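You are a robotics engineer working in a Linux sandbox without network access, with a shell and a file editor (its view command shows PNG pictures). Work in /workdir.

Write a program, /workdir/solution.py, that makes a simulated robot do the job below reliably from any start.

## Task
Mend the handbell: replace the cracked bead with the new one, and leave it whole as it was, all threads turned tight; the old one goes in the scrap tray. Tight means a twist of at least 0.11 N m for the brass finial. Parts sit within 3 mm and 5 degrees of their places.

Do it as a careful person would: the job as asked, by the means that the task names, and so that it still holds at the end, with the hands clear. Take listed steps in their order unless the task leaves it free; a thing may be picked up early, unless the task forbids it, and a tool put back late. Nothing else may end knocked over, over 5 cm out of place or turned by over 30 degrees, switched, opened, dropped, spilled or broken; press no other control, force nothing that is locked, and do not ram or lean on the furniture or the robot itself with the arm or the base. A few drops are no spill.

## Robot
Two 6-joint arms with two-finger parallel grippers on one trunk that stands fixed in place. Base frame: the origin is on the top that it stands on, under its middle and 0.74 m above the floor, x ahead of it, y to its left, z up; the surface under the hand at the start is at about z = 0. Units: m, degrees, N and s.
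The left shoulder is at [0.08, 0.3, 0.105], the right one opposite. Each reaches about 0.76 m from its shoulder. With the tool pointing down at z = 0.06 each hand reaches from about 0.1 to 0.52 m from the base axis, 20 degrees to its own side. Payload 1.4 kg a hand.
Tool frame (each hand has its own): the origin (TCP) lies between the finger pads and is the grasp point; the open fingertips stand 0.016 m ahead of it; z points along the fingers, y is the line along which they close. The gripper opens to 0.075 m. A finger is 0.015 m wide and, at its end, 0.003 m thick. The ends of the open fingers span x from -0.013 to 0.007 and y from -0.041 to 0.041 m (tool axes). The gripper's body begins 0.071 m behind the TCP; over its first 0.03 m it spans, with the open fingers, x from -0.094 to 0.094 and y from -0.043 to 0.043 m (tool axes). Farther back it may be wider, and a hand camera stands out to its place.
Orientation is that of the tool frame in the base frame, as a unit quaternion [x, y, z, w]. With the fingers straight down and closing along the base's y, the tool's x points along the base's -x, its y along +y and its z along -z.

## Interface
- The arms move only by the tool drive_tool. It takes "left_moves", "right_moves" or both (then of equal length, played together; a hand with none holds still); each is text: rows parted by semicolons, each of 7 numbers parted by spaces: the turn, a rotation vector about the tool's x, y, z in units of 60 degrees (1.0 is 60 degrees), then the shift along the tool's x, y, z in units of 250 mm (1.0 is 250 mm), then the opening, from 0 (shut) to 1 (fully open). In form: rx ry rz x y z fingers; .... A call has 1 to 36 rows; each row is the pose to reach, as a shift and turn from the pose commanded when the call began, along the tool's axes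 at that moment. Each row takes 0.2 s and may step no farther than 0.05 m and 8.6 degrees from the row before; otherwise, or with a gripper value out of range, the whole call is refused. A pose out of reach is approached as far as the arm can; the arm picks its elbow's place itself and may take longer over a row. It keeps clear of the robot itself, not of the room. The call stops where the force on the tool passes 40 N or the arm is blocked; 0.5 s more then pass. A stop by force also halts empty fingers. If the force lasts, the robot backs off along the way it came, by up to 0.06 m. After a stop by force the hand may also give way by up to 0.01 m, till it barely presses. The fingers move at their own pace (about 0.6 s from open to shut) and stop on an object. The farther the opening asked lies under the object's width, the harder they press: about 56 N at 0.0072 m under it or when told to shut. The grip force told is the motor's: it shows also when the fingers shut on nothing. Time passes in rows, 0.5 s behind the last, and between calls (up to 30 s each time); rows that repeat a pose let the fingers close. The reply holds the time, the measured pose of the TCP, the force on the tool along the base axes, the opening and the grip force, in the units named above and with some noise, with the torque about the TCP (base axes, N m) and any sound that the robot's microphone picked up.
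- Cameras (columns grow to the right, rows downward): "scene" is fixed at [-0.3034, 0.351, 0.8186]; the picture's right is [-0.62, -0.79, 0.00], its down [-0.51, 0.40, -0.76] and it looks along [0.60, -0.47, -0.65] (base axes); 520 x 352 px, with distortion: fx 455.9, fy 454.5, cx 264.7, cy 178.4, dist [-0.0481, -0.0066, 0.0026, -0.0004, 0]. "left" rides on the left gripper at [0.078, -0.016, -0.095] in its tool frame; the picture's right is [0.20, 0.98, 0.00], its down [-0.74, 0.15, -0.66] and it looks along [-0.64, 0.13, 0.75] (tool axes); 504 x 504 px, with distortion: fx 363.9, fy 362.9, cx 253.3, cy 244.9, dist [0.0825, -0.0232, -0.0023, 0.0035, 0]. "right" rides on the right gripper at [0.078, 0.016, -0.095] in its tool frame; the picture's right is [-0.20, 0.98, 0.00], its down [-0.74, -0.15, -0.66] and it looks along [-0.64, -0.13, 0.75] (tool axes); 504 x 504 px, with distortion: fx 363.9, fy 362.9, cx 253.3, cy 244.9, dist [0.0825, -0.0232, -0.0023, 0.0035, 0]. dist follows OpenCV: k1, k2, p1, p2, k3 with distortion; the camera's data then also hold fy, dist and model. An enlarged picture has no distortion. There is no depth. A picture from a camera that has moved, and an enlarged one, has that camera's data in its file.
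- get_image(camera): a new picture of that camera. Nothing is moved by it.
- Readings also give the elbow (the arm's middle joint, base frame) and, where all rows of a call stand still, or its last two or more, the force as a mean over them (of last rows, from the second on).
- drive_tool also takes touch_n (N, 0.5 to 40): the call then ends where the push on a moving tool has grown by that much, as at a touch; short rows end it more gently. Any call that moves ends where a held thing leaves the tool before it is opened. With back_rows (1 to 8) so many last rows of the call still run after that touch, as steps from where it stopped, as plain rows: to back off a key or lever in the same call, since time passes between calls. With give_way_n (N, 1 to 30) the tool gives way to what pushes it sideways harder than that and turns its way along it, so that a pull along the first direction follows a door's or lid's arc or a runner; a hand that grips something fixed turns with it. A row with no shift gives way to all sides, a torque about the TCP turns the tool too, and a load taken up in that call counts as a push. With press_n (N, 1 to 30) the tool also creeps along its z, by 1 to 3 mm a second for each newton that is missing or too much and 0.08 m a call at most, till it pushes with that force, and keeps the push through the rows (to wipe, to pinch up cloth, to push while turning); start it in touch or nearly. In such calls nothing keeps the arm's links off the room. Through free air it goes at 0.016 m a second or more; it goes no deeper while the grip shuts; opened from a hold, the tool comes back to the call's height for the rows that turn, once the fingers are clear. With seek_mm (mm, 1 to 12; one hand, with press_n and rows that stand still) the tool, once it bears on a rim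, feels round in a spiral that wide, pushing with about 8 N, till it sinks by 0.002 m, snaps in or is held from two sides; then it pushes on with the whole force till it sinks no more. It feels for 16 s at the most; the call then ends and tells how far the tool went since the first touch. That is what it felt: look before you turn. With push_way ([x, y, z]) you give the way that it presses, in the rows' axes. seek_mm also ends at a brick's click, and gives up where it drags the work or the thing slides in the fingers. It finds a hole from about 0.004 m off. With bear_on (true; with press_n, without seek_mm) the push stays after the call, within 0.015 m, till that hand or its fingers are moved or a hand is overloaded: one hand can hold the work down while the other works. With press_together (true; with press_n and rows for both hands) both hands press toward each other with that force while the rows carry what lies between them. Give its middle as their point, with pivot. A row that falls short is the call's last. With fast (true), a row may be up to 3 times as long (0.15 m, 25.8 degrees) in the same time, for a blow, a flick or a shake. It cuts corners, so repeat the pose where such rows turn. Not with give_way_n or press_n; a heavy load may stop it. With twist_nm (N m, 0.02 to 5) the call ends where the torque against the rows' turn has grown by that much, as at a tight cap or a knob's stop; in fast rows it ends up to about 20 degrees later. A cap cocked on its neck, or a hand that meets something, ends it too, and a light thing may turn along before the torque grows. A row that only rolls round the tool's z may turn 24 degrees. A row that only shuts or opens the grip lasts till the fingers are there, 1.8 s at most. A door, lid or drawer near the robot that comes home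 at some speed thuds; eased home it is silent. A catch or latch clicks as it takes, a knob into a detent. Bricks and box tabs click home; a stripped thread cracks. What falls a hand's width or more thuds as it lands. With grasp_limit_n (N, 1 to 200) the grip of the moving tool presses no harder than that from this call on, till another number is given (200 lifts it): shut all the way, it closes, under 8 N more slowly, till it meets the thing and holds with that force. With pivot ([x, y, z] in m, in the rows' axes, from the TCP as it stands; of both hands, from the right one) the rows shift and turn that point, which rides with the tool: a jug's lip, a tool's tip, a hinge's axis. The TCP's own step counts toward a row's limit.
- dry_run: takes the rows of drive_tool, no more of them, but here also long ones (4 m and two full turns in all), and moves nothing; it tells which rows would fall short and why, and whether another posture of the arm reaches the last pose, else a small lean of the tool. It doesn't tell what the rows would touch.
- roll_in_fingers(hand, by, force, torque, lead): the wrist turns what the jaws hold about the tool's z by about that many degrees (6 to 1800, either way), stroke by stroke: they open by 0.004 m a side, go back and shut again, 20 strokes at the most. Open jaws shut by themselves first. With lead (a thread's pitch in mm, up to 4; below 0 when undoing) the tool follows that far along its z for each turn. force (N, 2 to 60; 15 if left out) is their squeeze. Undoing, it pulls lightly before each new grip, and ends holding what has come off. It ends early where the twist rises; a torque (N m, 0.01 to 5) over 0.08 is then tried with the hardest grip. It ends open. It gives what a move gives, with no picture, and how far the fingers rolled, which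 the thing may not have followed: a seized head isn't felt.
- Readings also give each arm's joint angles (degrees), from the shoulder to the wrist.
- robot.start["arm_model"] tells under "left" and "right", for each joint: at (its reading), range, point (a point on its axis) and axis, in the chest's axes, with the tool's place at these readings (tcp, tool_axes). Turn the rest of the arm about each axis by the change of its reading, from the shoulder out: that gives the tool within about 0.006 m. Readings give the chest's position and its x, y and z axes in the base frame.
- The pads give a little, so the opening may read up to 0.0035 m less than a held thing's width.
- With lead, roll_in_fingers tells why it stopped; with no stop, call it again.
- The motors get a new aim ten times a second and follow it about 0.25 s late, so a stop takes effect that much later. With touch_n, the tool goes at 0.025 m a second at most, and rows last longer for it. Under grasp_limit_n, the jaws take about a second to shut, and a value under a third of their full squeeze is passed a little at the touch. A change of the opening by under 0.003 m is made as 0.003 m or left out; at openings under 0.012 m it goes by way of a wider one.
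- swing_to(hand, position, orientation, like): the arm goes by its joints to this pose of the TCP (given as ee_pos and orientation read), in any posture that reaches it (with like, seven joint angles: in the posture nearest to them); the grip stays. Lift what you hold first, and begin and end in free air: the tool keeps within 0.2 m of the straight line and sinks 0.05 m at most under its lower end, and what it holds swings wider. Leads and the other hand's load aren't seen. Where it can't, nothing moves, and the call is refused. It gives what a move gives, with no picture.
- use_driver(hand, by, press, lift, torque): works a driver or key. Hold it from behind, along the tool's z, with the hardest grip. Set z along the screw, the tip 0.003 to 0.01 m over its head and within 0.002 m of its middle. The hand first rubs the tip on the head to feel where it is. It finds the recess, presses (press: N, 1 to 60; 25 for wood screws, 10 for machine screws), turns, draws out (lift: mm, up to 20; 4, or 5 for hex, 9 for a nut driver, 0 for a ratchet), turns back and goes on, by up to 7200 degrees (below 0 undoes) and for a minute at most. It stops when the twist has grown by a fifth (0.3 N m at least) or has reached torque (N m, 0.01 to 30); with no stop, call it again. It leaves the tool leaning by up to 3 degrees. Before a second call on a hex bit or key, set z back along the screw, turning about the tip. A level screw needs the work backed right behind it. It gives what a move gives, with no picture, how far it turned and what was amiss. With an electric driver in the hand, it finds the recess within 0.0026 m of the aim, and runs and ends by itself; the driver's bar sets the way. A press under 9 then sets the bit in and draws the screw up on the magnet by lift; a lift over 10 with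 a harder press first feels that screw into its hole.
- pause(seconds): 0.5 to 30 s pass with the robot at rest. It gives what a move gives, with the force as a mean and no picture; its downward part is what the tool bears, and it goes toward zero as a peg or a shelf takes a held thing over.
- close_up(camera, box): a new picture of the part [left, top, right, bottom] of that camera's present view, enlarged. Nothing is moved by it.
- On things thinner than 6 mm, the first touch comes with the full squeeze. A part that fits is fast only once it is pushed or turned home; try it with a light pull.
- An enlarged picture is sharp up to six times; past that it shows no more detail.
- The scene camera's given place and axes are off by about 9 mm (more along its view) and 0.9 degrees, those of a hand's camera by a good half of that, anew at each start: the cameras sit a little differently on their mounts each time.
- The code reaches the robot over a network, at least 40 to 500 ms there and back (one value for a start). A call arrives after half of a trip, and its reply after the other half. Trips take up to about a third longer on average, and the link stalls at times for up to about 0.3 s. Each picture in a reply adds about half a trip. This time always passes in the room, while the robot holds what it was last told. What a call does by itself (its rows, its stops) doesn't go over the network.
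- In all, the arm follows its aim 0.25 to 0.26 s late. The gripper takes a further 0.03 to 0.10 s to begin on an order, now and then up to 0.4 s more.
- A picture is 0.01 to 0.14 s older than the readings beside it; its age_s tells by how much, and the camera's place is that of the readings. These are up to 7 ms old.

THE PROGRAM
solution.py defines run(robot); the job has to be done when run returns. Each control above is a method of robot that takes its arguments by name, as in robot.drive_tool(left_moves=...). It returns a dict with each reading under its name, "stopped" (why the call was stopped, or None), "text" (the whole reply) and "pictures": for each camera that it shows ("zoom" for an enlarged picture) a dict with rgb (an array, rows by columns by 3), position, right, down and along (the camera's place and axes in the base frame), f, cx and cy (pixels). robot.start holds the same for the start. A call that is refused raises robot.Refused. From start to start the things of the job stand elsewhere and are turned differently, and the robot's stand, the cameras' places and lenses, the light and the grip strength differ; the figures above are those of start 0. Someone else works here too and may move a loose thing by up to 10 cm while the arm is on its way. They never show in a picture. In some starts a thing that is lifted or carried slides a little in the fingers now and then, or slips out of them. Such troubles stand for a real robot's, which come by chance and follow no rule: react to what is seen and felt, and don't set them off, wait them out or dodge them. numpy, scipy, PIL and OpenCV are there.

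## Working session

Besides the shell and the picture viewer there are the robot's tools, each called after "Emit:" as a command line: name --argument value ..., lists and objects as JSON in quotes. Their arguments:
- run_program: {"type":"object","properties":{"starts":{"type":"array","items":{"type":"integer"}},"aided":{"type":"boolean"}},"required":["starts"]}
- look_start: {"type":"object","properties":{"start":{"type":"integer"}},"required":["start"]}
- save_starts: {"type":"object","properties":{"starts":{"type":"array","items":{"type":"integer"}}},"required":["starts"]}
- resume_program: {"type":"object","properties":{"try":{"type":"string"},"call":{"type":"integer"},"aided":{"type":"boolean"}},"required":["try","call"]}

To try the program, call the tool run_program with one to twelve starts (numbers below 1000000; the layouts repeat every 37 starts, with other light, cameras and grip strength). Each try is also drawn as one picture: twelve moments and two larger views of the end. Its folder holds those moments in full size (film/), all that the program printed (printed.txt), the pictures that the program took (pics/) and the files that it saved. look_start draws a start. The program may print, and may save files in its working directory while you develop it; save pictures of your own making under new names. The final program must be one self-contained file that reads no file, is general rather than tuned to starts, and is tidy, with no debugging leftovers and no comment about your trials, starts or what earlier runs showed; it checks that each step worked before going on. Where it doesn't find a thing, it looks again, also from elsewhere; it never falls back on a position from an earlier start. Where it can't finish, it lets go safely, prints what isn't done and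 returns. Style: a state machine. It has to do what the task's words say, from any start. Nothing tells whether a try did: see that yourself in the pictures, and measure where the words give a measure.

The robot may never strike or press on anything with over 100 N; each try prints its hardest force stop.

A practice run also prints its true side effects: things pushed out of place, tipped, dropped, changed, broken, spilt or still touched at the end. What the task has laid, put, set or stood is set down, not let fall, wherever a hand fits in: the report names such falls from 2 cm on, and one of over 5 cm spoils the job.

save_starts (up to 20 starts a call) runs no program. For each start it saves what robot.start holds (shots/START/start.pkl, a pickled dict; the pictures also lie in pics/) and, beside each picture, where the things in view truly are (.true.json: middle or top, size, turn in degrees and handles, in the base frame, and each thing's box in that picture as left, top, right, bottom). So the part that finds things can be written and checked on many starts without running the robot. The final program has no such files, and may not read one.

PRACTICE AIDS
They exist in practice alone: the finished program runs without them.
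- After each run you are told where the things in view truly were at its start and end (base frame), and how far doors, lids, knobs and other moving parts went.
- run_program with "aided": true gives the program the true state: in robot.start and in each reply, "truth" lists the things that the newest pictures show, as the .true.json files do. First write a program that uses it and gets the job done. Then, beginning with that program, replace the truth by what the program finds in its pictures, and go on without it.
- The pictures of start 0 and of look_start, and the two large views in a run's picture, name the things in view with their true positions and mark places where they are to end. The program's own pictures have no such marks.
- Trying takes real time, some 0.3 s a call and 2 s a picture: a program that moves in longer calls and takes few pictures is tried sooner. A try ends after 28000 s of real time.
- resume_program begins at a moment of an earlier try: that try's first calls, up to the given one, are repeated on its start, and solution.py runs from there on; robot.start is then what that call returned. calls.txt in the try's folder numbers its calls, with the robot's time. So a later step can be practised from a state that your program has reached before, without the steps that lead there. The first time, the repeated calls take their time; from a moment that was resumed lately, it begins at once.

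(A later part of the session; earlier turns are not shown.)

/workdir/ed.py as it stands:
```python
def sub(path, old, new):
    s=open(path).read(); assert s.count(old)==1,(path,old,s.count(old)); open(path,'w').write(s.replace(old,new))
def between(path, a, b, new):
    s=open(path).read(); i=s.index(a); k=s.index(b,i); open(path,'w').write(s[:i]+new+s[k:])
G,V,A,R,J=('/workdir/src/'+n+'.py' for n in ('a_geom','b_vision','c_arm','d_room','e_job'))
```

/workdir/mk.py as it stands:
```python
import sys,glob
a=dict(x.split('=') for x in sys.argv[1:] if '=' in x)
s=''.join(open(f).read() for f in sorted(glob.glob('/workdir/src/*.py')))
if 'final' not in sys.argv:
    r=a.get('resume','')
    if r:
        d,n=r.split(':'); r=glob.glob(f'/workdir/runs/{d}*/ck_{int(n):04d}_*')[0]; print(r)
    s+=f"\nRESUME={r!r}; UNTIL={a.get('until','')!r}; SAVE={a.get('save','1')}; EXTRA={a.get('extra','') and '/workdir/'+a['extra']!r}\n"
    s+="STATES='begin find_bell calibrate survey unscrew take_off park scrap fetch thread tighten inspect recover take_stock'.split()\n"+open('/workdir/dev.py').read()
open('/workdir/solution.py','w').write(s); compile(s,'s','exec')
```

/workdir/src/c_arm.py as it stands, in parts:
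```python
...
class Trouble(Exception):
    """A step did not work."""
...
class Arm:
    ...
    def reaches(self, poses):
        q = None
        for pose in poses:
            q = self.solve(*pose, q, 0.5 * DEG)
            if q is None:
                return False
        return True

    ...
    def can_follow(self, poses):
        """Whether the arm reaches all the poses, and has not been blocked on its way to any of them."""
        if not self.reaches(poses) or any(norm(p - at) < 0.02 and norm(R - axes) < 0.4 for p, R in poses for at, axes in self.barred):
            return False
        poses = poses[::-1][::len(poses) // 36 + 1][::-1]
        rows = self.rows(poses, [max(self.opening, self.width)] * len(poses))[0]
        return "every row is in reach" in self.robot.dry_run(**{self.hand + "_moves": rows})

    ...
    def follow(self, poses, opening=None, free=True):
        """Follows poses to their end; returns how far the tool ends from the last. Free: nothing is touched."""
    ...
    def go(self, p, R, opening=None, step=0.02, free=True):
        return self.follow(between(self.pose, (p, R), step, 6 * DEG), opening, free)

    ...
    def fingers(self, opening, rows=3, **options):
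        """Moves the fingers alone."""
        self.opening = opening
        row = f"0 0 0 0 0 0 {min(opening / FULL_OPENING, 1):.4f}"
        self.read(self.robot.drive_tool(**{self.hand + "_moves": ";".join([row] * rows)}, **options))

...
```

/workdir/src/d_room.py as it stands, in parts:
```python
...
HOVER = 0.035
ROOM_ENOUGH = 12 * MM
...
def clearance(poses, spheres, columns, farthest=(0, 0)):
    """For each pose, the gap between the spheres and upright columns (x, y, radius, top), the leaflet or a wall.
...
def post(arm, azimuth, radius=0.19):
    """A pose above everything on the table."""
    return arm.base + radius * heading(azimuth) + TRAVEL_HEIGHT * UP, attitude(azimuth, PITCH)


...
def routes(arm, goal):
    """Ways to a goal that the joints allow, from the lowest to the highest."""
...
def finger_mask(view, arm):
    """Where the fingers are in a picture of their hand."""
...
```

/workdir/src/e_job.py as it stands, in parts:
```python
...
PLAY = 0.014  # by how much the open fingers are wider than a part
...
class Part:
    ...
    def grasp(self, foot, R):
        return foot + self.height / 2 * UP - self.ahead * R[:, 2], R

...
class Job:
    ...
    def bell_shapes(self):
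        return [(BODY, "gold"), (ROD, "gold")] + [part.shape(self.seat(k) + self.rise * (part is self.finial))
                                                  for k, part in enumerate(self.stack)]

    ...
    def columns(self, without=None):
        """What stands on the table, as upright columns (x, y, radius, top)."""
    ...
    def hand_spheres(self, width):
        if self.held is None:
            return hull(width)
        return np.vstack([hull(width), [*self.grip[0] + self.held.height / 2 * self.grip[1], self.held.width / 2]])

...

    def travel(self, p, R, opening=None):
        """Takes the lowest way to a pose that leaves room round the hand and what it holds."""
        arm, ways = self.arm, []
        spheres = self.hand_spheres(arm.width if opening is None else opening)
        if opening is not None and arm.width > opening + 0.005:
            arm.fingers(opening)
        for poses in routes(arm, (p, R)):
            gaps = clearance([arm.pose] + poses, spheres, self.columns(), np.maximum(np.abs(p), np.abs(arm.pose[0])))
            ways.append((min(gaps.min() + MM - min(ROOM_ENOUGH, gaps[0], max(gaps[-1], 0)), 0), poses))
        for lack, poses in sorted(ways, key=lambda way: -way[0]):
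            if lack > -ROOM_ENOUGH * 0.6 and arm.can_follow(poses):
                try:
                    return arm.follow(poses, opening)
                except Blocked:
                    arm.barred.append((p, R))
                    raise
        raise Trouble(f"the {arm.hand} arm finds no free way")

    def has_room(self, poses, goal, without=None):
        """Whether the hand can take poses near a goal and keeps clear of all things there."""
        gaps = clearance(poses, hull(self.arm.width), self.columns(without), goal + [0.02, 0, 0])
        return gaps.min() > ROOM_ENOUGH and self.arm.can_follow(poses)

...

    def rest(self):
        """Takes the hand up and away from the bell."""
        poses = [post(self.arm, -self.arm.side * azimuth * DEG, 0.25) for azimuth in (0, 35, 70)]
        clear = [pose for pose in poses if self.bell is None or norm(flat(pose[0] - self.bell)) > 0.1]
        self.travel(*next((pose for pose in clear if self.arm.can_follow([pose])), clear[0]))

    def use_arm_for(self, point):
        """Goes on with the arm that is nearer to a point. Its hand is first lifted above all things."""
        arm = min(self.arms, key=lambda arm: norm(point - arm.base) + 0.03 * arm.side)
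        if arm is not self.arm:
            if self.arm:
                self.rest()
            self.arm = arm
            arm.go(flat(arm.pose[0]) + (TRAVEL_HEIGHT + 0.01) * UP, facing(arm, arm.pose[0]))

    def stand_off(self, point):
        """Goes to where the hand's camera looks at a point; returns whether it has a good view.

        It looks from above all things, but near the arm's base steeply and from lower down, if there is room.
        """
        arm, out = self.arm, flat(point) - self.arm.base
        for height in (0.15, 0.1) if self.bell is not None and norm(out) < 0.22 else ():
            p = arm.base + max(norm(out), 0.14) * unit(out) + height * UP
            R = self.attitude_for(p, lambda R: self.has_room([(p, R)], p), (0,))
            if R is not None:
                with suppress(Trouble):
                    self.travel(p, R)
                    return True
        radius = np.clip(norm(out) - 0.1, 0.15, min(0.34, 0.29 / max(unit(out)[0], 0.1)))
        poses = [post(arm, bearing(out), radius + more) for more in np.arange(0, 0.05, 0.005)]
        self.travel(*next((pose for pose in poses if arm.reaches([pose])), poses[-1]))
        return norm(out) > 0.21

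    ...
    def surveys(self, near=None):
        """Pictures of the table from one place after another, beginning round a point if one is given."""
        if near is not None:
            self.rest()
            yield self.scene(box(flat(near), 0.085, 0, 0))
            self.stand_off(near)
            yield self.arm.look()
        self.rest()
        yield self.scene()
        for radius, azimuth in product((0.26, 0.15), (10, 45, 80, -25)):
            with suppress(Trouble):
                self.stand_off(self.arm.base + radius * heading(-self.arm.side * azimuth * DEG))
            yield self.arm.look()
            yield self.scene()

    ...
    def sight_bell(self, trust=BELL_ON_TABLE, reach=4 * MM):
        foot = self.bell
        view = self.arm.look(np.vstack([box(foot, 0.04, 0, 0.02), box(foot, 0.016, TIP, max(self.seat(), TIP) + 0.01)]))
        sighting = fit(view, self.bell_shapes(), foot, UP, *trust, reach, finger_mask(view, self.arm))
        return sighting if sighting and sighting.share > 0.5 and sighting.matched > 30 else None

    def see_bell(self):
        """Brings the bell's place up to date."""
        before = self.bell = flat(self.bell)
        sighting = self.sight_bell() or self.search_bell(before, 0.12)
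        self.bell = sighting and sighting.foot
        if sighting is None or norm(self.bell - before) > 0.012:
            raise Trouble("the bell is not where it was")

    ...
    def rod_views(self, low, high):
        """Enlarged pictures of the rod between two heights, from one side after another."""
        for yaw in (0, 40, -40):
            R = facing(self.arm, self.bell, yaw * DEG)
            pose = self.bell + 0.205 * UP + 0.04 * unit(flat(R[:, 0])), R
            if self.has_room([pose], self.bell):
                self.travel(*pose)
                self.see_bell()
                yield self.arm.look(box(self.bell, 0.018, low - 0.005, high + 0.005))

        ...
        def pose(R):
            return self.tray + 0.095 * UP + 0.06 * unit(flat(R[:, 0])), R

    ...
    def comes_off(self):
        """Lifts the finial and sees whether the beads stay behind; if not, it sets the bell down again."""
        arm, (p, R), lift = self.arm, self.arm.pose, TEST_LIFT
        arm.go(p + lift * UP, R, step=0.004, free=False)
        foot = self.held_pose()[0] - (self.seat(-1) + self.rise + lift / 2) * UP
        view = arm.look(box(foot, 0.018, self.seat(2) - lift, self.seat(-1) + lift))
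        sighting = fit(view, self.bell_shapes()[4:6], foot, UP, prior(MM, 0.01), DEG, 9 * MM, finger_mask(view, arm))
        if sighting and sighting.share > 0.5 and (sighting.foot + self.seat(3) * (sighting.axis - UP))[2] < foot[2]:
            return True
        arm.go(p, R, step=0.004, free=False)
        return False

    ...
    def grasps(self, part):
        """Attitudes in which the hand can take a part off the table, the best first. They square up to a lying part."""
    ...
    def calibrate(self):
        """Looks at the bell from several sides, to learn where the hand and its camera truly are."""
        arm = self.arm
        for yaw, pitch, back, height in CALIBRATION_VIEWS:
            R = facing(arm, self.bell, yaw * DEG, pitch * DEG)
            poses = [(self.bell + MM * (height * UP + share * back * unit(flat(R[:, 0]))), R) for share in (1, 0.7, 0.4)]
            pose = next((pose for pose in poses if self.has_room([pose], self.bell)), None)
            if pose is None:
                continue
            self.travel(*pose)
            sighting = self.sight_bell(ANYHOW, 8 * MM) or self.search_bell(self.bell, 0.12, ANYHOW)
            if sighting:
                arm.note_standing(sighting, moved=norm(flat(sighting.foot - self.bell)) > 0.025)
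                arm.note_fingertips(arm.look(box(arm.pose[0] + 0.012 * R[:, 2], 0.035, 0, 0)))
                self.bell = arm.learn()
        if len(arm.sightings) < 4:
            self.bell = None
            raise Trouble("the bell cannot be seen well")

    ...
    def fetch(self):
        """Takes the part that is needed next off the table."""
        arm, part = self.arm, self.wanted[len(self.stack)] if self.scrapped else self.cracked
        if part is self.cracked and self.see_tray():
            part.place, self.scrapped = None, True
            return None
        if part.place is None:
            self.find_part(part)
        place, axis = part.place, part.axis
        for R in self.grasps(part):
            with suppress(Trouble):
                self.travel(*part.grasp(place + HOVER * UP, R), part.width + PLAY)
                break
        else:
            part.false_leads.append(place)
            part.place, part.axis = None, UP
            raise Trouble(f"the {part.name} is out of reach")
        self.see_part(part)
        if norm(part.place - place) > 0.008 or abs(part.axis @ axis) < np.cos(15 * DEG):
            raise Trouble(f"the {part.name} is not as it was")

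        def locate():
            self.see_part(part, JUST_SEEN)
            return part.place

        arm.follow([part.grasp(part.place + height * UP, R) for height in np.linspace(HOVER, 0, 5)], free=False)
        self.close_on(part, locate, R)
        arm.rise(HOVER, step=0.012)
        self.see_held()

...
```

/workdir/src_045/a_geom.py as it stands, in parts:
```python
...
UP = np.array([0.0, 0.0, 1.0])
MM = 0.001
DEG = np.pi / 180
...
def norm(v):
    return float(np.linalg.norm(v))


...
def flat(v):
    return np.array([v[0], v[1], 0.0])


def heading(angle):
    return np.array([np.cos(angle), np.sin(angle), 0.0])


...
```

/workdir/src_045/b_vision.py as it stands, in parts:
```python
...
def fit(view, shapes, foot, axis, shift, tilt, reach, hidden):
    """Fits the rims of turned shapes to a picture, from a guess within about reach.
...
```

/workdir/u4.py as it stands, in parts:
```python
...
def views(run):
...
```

View /workdir/v/m.png

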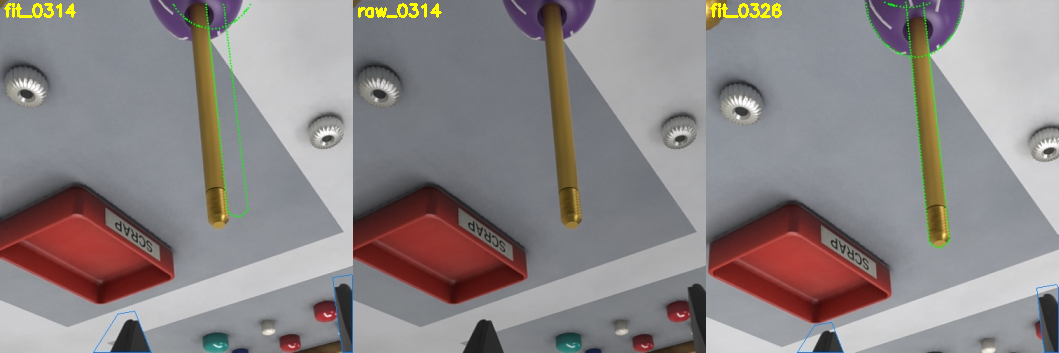

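```bash
cd /workdir && cat > e46.py <<'E'
from ed import *
between(J,'    def travel(self, p, R, opening=None):','    def has_room(','''    def try_travel(self, p, R, opening=None):
        """Takes the lowest way to a pose that leaves room round the hand and what it holds; returns whether there is one."""
        arm, ways = self.arm, []
        spheres = self.hand_spheres(arm.width if opening is None else opening)
        if opening is not None and arm.width > opening + 0.005:
            arm.fingers(opening)
        for poses in routes(arm, (p, R)):
            gaps = clearance([arm.pose] + poses, spheres, self.columns(), np.abs([p, arm.pose[0]]).max(0))
            ways.append((min(gaps.min() + MM - min(ROOM_ENOUGH, gaps[0], max(gaps[-1], 0)), 0), poses))
        for lack, poses in sorted(ways, key=lambda way: -way[0]):
            if lack > -ROOM_ENOUGH * 0.6 and arm.can_follow(poses):
                try:
                    arm.follow(poses, opening)
                except Blocked:
                    arm.barred.append((p, R))
                    raise
                return True
        return False

    def travel(self, p, R, opening=None):
        if not self.try_travel(p, R, opening):
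            raise Trouble(f"the {self.arm.hand} arm finds no free way")

''')
between(J,'    def rest(self):','    def use_arm_for(','''    def rest(self):
        """Takes the hand up and away from the bell."""
        poses = [post(self.arm, -self.arm.side * azimuth * DEG, 0.25) for azimuth in (0, 35, 70)]
        if not any(self.try_travel(p, R) for p, R in poses if self.bell is None or norm(flat(p - self.bell)) > 0.1):
            raise Trouble(f"the {self.arm.hand} arm cannot get clear")

''')
sub(J,'''            if R is not None:
                with suppress(Trouble):
                    self.travel(p, R)
                    return True
''','''            if R is not None and self.try_travel(p, R):
                return True
''')
sub(J,'''        self.travel(*next((pose for pose in poses if arm.reaches([pose])), poses[-1]))
        return norm(out) > 0.21''','''        return any(self.try_travel(*pose) for pose in poses if arm.reaches([pose])) and norm(out) > 0.21''')
sub(J,'''            with suppress(Trouble):
                self.stand_off(self.arm.base + radius * heading(-self.arm.side * azimuth * DEG))
''','''            self.stand_off(self.arm.base + radius * heading(-self.arm.side * azimuth * DEG))
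''')
sub(J,'''            if self.has_room([pose], self.bell):
                self.travel(*pose)
                self.see_bell()''','''            if self.has_room([pose], self.bell) and self.try_travel(*pose):
                self.see_bell()''')
sub(J,'''        if R is not None:
            self.travel(*pose(R))
            seen, filled''','''        if R is not None and self.try_travel(*pose(R)):
            seen, filled''')
sub(J,'''            pose = next((pose for pose in poses if self.has_room([pose], self.bell)), None)
            if pose is None:
                continue
            self.travel(*pose)
''','''            if not any(self.has_room([pose], self.bell) and self.try_travel(*pose) for pose in poses):
                continue
''')
sub(J,'''        for R in self.grasps(part):
            with suppress(Trouble):
                self.travel(*part.grasp(place + HOVER * UP, R), part.width + PLAY)
                break
        else:
''','''        R = next((R for R in self.grasps(part) if self.try_travel(*part.grasp(place + HOVER * UP, R), part.width + PLAY)), None)
        if R is None:
''')
sub(J,'''        arm.go(p, R, step=0.004, free=False)
        return False''','''        self.bell = self.bell + flat(arm.go(p, R, step=0.004, free=False))
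        return False''')
sub(J,'''        sighting = fit(view, self.bell_shapes(), foot, UP, *trust, reach, finger_mask(view, self.arm))
        return sighting if sighting and sighting.share > 0.5 and sighting.matched > 30 else None''','''        best, fingers = None, finger_mask(view, self.arm)
        for more in (1, 2):
            sighting = fit(view, self.bell_shapes(), foot, UP, *trust, more * reach, fingers)
            if sighting and sighting.matched > 30 and sighting.share > (best.share if best else 0.5):
                best = sighting
                if best.share > 0.75:
                    break
        return best''')
E
python e46.py; sed -n 150,345p src/b_vision.py; cat u4.py | head -30
```

```text
def hole_rim(outline, foot, axis, eye):
    """Points round the mouth of a part's hole, if one faces the eye, and their outward normals."""
    end = -2 if (eye - foot) @ axis > outline[-1, 1] else 1
    mouth = foot + outline[end, 1] * axis
    shown = outline[end, 0] > HOLE and unit(eye - mouth) @ unit(mouth - foot - outline[-1, 1] / 2 * axis) > 0.1
    angles = np.linspace(0, 2 * np.pi, 24 * shown, endpoint=False)
    outward = np.c_[np.cos(angles), np.sin(angles)] @ across(axis).T
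    return mouth + HOLE * outward, outward


def colour_edges(view, colour, pixels, normals, reach, width):
    """How far along each normal the colour ends, in pixels, and whether it clearly does."""
    half = int(width)
    steps = np.arange(-int(reach) - half, int(reach) + half + 1)
    sums = np.cumsum(sample(view.colour(colour), pixels[:, None] + steps[:, None] * normals[:, None]), 1)
    drop = (2 * sums[:, half:-half] - sums[:, :-2 * half] - sums[:, 2 * half:]) / half
    steps = steps[half:-half]
    best = np.argmax(drop - 0.15 * (steps / reach) ** 2, 1)
    return steps[best] + 0.5, drop[np.arange(len(best)), best] > 0.5


def sharp_edges(view, pixels, normals, reach, width):
    """How far along each normal lies a sharp edge with calm beyond it, for the best shift of the whole rim."""
    half = int(2 * (reach + 2 * width)) + 14
    steps = np.arange(-half, half + 1) / 2
    lines, aside = pixels[:, None] + steps[:, None] * normals[:, None], normals[:, None, ::-1] * [1.2, -1.2]
    rgb = np.mean([sample(view.rgb, lines + k * aside) for k in (-1, 0, 1)], 0)
    step = np.linalg.norm(rgb[:, 4:] - rgb[:, :-4], axis=2) / (40 + (rgb[:, 4:] + rgb[:, :-4]).mean(2) / 2)
    sums = np.cumsum(step, 1)
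    calm = np.maximum(step[:, :-12] - (sums[:, 12:] - sums[:, 4:-8]) / 8, 0)
    strength, steps = calm / (calm + 0.15), steps[2:-14]
    spots = np.arange(len(pixels))
    grid = np.linspace(-reach, reach, 2 * int(2 * reach / width) + 1)
    shifts = np.array([(u, v) for u in grid for v in grid if np.hypot(u, v) <= reach])
    near = cv2.dilate(strength.astype("f4"), np.ones((1, 2 * int(width / 2) + 1), "u1"))
    votes = near[spots, np.round(2 * (shifts @ normals.T - steps[0])).astype(int)].sum(1)
    expected = normals @ shifts[np.argmax(votes * (1 - 0.1 * (shifts ** 2).sum(1) / reach ** 2))]
    best = np.argmax(strength * np.exp(-0.5 * ((steps - expected[:, None]) / width) ** 2), 1)
    around = np.clip(best[:, None] + np.arange(-3, 4), 0, len(steps) - 1)
    weights = step[spots[:, None], around] ** 2 + 1e-9
    return (weights * steps[around]).sum(1) / weights.sum(1), calm[spots, best] > 0.04


def find_edges(view, shapes, foot, axis, reach, hidden, by_colour):
    """Rim points of the shapes that the picture should show, their normals, their matches and which are clear."""
    covered, rims = view.silhouette(shapes, foot, axis), []
    scale = view.f / norm(foot + shapes[-1][0][-1, 1] / 2 * axis - view.pos)
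    for outline, colour in shapes:
        points, outward = contour(outline, foot, axis, view.pos, float(np.clip(4 / scale, 0.7 * MM, 2 * MM)))
        rims.append((points, outward, colour, True))
        if len(shapes) == 1 and not by_colour:
            rims.append((*hole_rim(outline, foot, axis, view.pos), colour, False))
    found = []
    for points, outward, colour, outer in rims:
        pixels = view.pixel(points)
        normals = unit(view.pixel(points + 1e-4 * outward) - pixels)
        seen = view.holds(pixels, 5)
        if seen.any():
            seen &= (sample(hidden, pixels) == 0) & ((sample(covered, pixels + 2 * normals) == 0) | (not outer))
        if seen.any() and (colour in HUES or len(shapes) == 1):
            found.append([points[seen], pixels[seen], normals[seen], np.full(seen.sum(), outer)])
            if by_colour:
                found[-1] += colour_edges(view, colour, pixels[seen], normals[seen], max(reach * scale, 3), max(4, MM * scale))
    if not found:
        return None
    points, pixels, normals, outer, *matches = (np.concatenate(column) for column in zip(*found))
    offsets, clear = matches or sharp_edges(view, pixels, normals, max(reach * scale, 1.5), max(0.4 * MM * scale, 1.5))
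    return points, normals, offsets, clear, outer


def spread(point, foot, shift, tilt):
    """The covariance of the foot and lean of an upright thing that comes of a shift and of a tilt about a point."""
    turns = np.vstack([np.cross(np.eye(3), foot - point).T, np.cross(np.eye(3), UP).T[:2]])
    return tilt ** 2 * turns @ turns.T + np.diag([shift ** 2] * 3 + [0, 0])


class Sighting:
    """The pose of a turned thing as a picture gives it, the share of its rims that matched, and a score that stresses its hole."""

    def __init__(self, view, foot, axis, covariance, matched, outer):
        self.view, self.foot, self.axis, self.covariance = view, foot, axis, covariance
        self.matched, self.share = matched.sum(), matched.mean()
        self.score = (2 * self.share + (self.share if outer.all() else matched[~outer].mean())) / 3


def fit(view, shapes, foot, axis, shift, tilt, reach, hidden):
    """Fits the rims of turned shapes to a picture, from a guess within about reach.

    The guess counts for as much as the covariance of its shift and the spread of its tilt say.
    """
    height = np.mean([outline[:, 1].mean() for outline, _ in shapes])
    middle, guess, upright = foot + height * axis, foot + height * axis, axis
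    scale = view.f / norm(middle - view.pos)
    fine = max(0.5, 0.2 * MM * scale)
    stiffness = np.diag([0, 0, 0, tilt ** -2, tilt ** -2, (fine / 3) ** -2])
    stiffness[:3, :3] = np.linalg.inv(shift)
    stages = [(way, True) for way in np.geomspace(reach, 2.5 * MM, int(reach / 0.002))] if shapes[0][1] in HUES else [(reach, False)]
    for reach, by_colour in stages + [(min(reach, 2.5 * MM), False), (MM, False), (0.4 * MM, False)]:
        edges = find_edges(view, shapes, middle - height * axis, axis, reach, hidden, by_colour)
        if edges is None or edges[3].sum() < 8:
            return None
        points, normals, offsets, clear, outer = edges
        lean, arms, pixels = across(axis), points - middle, view.pixel(points)
        moves = [np.broadcast_to(e, arms.shape) for e in np.eye(3)] + [np.cross(np.cross(axis, e), arms) for e in lean.T]
        J = np.array([((view.pixel(points + 1e-5 * move) - pixels) * normals).sum(1) / 1e-5 for move in moves] + [outer]).T
        drift, change = np.r_[middle - guess, -upright @ lean, 0], np.zeros(6)
        blur = 2.5 * fine if by_colour else fine
        for k in range(7):
            tolerance = max(1.5 * blur, reach * scale * 0.6 ** k)
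            weights = clear * 0.1 / blur ** 2 / (1 + ((J @ change - offsets) / tolerance) ** 2) ** 2
            information = J.T @ (weights[:, None] * J) + stiffness
            change = np.linalg.solve(information, J.T @ (weights * offsets) - stiffness @ drift)
        middle, axis = middle + change[:3], unit(axis + lean @ change[3:5])
    to_foot = np.eye(5, 6)
    to_foot[:3, 3:5] = -height * lean
    matched = clear & (np.abs(J @ change - offsets) < 2 * fine)
    return Sighting(view, middle - height * axis, axis, to_foot @ np.linalg.inv(information) @ to_foot.T, matched, outer)


def fit_anyhow(view, shape, middle, shift, hidden, on_table):
    """Fits a part that may be turned any way, from a guess of its middle."""
    outline, scale = shape[0], view.f / norm(middle - view.pos)
    down, right = np.gradient(cv2.GaussianBlur(view.rgb, (0, 0), 0.2 * MM * scale), axis=(0, 1))
    edges, near = [], np.ones((2 * int(0.3 * MM * scale) + 1,) * 2, "u1")
    for way in np.arange(8) * np.pi / 8:
        step = np.linalg.norm(right * np.cos(way) + down * np.sin(way), axis=2) * MM * scale / (40 + view.grey)
        edges.append(np.where(hidden, 0, cv2.dilate((step / (step + 0.5)).astype("f4"), near)))
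    edges, steps, guesses = np.array(edges), np.arange(-5, 5.1, 0.5) * MM * scale, []
    shifts = np.dstack(np.meshgrid(steps, steps)).reshape(-1, 2)

    def strength(pixels, normals):
        x, y = np.clip(pixels + shifts[:, None], 0, view.size - 1).round().astype(int).transpose(2, 0, 1)
        return edges[np.round(np.arctan2(*normals.T[::-1]) * 8 / np.pi).astype(int) % 8, y, x]

    def foot_for(point, axis):
        return (view.on_level(view.pixel(point), resting_height(outline, axis)) if on_table else point) - outline[-1, 1] / 2 * axis

    for k, z in enumerate(np.arange(1, 0 if symmetric(outline) else -1, -0.002)):
        axis = np.sqrt(1 - z * z) * heading(k * 137.5 * DEG) + z * UP
        foot = foot_for(middle, axis)
        rim, hole = contour(outline, foot, axis, view.pos, 1.5 * MM), hole_rim(outline, foot, axis, view.pos)
        points, outward = (np.vstack(pair) for pair in zip(rim, hole))
        pixels, count = view.pixel(points), len(rim[0])
        normals = unit(view.pixel(points + 1e-4 * outward) - pixels)
        contrast = strength(pixels, normals) - strength(pixels + 1.2 * MM * scale * normals, normals)
        scores = contrast[:, :count].mean(1) + contrast[:, count:].sum(1) / 60
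        guesses.append((scores.max(), foot_for(middle + view.R[:, :2] @ shifts[scores.argmax()] / scale, axis), axis))
    guesses.sort(key=lambda guess: -guess[0])
    sightings = [fit(view, [shape], foot, axis, shift, 10 * DEG, MM, hidden) for _, foot, axis in guesses[:5]]
    return max(filter(None, sightings), key=lambda sighting: sighting.score, default=None)


def fit_part(view, shape, middle, axis, trust, reach, hidden, on_table):
    """A sighting of a part, or None. It is taken to be turned as expected, unless another way fits clearly better."""
    half = shape[0][-1, 1] / 2
    expected = fit(view, [shape], middle - half * axis, axis, *trust, reach, hidden)
    if expected and expected.score > 0.9:
        return expected
    other = fit_anyhow(view, shape, expected.foot + half * expected.axis if expected else middle, trust[0], hidden, on_table)
    if other and other.score > max(0.78, expected.score + 0.08 if expected else 0):
        return other
    return expected if expected and expected.share > 0.58 else None


def likeness(view, shapes, places):
    """How much the picture looks as if coloured shapes stood upright at each of the places."""
    rays = unit(places - view.pos)
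    side = unit(np.cross(rays, UP))
    above, scores = np.cross(side, rays), []
    for outline, colour in shapes:
        if colour not in HUES or outline[:, 0].max() < 5 * MM:
            continue
        height = outline[[0, -1], 1].mean()
        radius, middles = np.interp(height, outline[1:-1, 1], outline[1:-1, 0]), places + height * UP
        inner, outer = [0 * side, 0.65 * side, -0.65 * side], [1.7 * side, -1.7 * side]
        if len(shapes) == 1:
            inner, outer = inner + [0.55 * above, -0.55 * above], outer + [1.7 * above, -1.7 * above]
        inside, outside = (np.mean([sample(view.colour(colour), view.pixel(middles + radius * way)) for way in ways], 0)
                           for ways in (inner, outer))
        scores.append(view.holds(view.pixel(middles)) * (inside - outside))
    return np.mean(scores, 0)


def silver_likeness(view, shapes, places):
    """How much the picture shows a colourless glittering patch with calm round it at each of the places."""
    middles = places + shapes[0][0][-1, 1] / 2 * UP
    rays, millimetre = unit(middles - view.pos), MM * view.f / norm(middles.mean((0, 1)) - view.pos)
    side = unit(np.cross(rays, UP))
    rgb = cv2.GaussianBlur(view.rgb, (0, 0), max(0.4 * millimetre, 0.6))
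    step = np.hypot(*np.gradient(rgb.mean(2))) * max(millimetre, 1.5) / (rgb.mean(2) + 20)
    glitter = cv2.GaussianBlur((step / (step + 0.1) * (np.ptp(rgb, axis=2) < 0.2 * rgb.max(2))).astype("f4"), (0, 0), 1.2 * millimetre)
    ways = [np.cos(angle) * side + np.sin(angle) * np.cross(side, rays) for angle in np.arange(8) * np.pi / 4]
    inside, outside = (np.sort([sample(glitter, view.pixel(middles + radius * way)) for way in ways], 0) for radius in (0.005, 0.017))
    return view.holds(view.pixel(middles)) * 2 * (inside[1:4].mean(0) - outside[5])


import lib, pickle, sys, types, os
from lib import *
from u2 import load
def views(run):
    F=pickle.load(open(f'{run}/fits.pkl','rb'))
    if F and 'mask' not in F[0]:
        F=load(run)
        for f in F: f['hidden']=finger_mask(f['view'],types.SimpleNamespace(pose=f['pose'],width=f['w']))
        return F
    for f in F:
        im=cv2.imread(f"{run}/raw_{f['n']:04d}.png")[...,::-1]/0.85-1
        v=View(dict(rgb=im,f=f['f'],cx=f['centre'][0],cy=f['centre'][1],position=f['pos'],right=f['R'][:,0],down=f['R'][:,1],along=f['R'][:,2]),np.ones(3))
        v.joints=f['joints']; f['view']=v; f['hidden']=cv2.imdecode(f['mask'],0)
    return F
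def load_job(path):
    class U(pickle.Unpickler):
        def persistent_load(s,i): return None if i=='robot' else getattr(lib,i)
    return U(open(path,'rb')).load()
def kind(o,c):
    h=round((o[-1,1]-o[0,1])*1000)
    return {62:'BODY',92:'ROD',10:'FLUTED',25:'BARREL',15:'FACETED'}.get(h) or ('BALL' if c=='purple' else 'KNOB')
if __name__=='__main__':
  PR={k:getattr(lib,k).copy() for k in 'BODY ROD BALL FLUTED BARREL FACETED KNOB'.split()}
  sets=[]
  for runs,ck in [(['026_start3','024_start3'],'024_start3/ck_0300_fetch.pkl'),(['027_start1','024_start1'],'024_start1/ck_0257_fetch.pkl')]:
    arm=load_job('runs/'+ck).arm; V=[]
    for r in runs:
        for f in views('runs/'+r):
            if not f['ok']: continue
            if r[:3]=='024':
```

```bash
cd /workdir && python mk.py final && cat lib.py | head -5 && (timeout 560 python u18.py 2 4 12 13 19 23 26 31 32 35 25 6 20 2>&1 | cut -c1-220); python - <<'E'
from u4 import *
F=[f for f in views('runs/045_start24') if f['n']==314][0]
for r in (4,8,12):
    a=F['args']; s=fit(F['view'],F['shapes'],*a[:4],r*MM,F['hidden']); print(r,s and ((s.foot-a[0])*1000,s.share,s.matched))
E
python mk.py
```

```text
import glob
exec(''.join(open(f).read() for f in sorted(glob.glob('/workdir/src/*.py'))))
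2 r r33 d10 r34 d9 r19 d10 r37 d11 r19 d12 spare 3 see +0/20 scrap +0/30 +0/20 +0/20 +0/20 +0/20 +0/20 +0/10 3s
4 r r21 d9 r24 d28 r18 d16 r30 d30 r19 d23 spare 3 see +0/20 scrap +0/30 +15/20 +0/20 +0/20 +0/20 +0/20 +0/10 3s
12 r r28 d9 r24 d11 r21 d9 r27 d16 r24 d19 spare 3 see +0/20 scrap +0/30 +0/20 +0/20 +0/20 +0/20 +0/20 +0/10 3s
13 r r22 d9 r21 d13 r22 d18 r20 d13 r17 d15 spare 3 see +0/20 scrap +0/30 +0/20 +0/20 +0/20 +0/20 +0/20 +60/10 3s
19 r r24 d9 r24 d13 r33 d15 r22 d15 r19 d9 spare 3 see -25/20 scrap -25/30 +30/20 +0/20 +0/20 +0/20 +0/20 +0/10 3s
23 r r24 d9 r28 d12 r24 d16 r30 d17 r19 d10 spare 3 see +0/20 scrap +0/30 -45/20 +0/20 +0/20 +0/20 +0/20 +0/10 3s
26 r r24 d9 r30 d12 r33 d15 r18 d9 r22 d27 spare 3 see -25/20 scrap +0/30 +0/20 +0/20 +0/20 +0/20 +0/20 +0/10 3s
31 l r28 d9 r33 d14 r21 d9 r21 d10 r22 d16 spare 3 see +0/20 scrap +0/30 +0/20 +0/20 +0/20 +0/20 +0/20 +0/10 3s
32 l r33 d9 r27 d10 r33 d14 r25 d15 r22 d11 spare 3 see +0/20 scrap +0/30 +0/20 +0/20 +0/20 +0/20 +0/20 +0/10 3s
35 r r22 d9 r21 d9 r24 d15 r28 d21 r24 d21 spare 3 see +0/20 scrap +0/30 -45/20 +0/20 +0/20 +0/20 +0/20 +45/10 3s
25 r r25 d9 r34 d10 r25 d12 r37 d9 r22 d20 spare 3 see +0/20 scrap +0/30 +15/20 +0/20 +0/20 +0/20 +0/20 -60/10 3s
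6 r r27 d9 r33 d9 r33 d14 r21 d10 r37 d15 spare 3 see +0/20 scrap +0/30 +0/20 +0/20 +0/20 +0/20 +0/20 +0/10 3s
20 r r31 d9 r34 d9 r25 d13 r37 d14 r40 d10 spare 3 see +0/20 scrap +0/30 +0/20 +0/20 +0/20 +0/20 +0/20 +0/10 3s
4 (array([-1.43753706e+00, -1.17626509e-01, -3.89293962e-04]), np.float64(0.4225352112676056), np.int64(60))
8 (array([4.64592387, 1.4302696 , 0.06407679]), np.float64(0.9867549668874173), np.int64(149))
12 (array([4.64611545, 1.43099314, 0.06371118]), np.float64(0.9867549668874173), np.int64(149))
```

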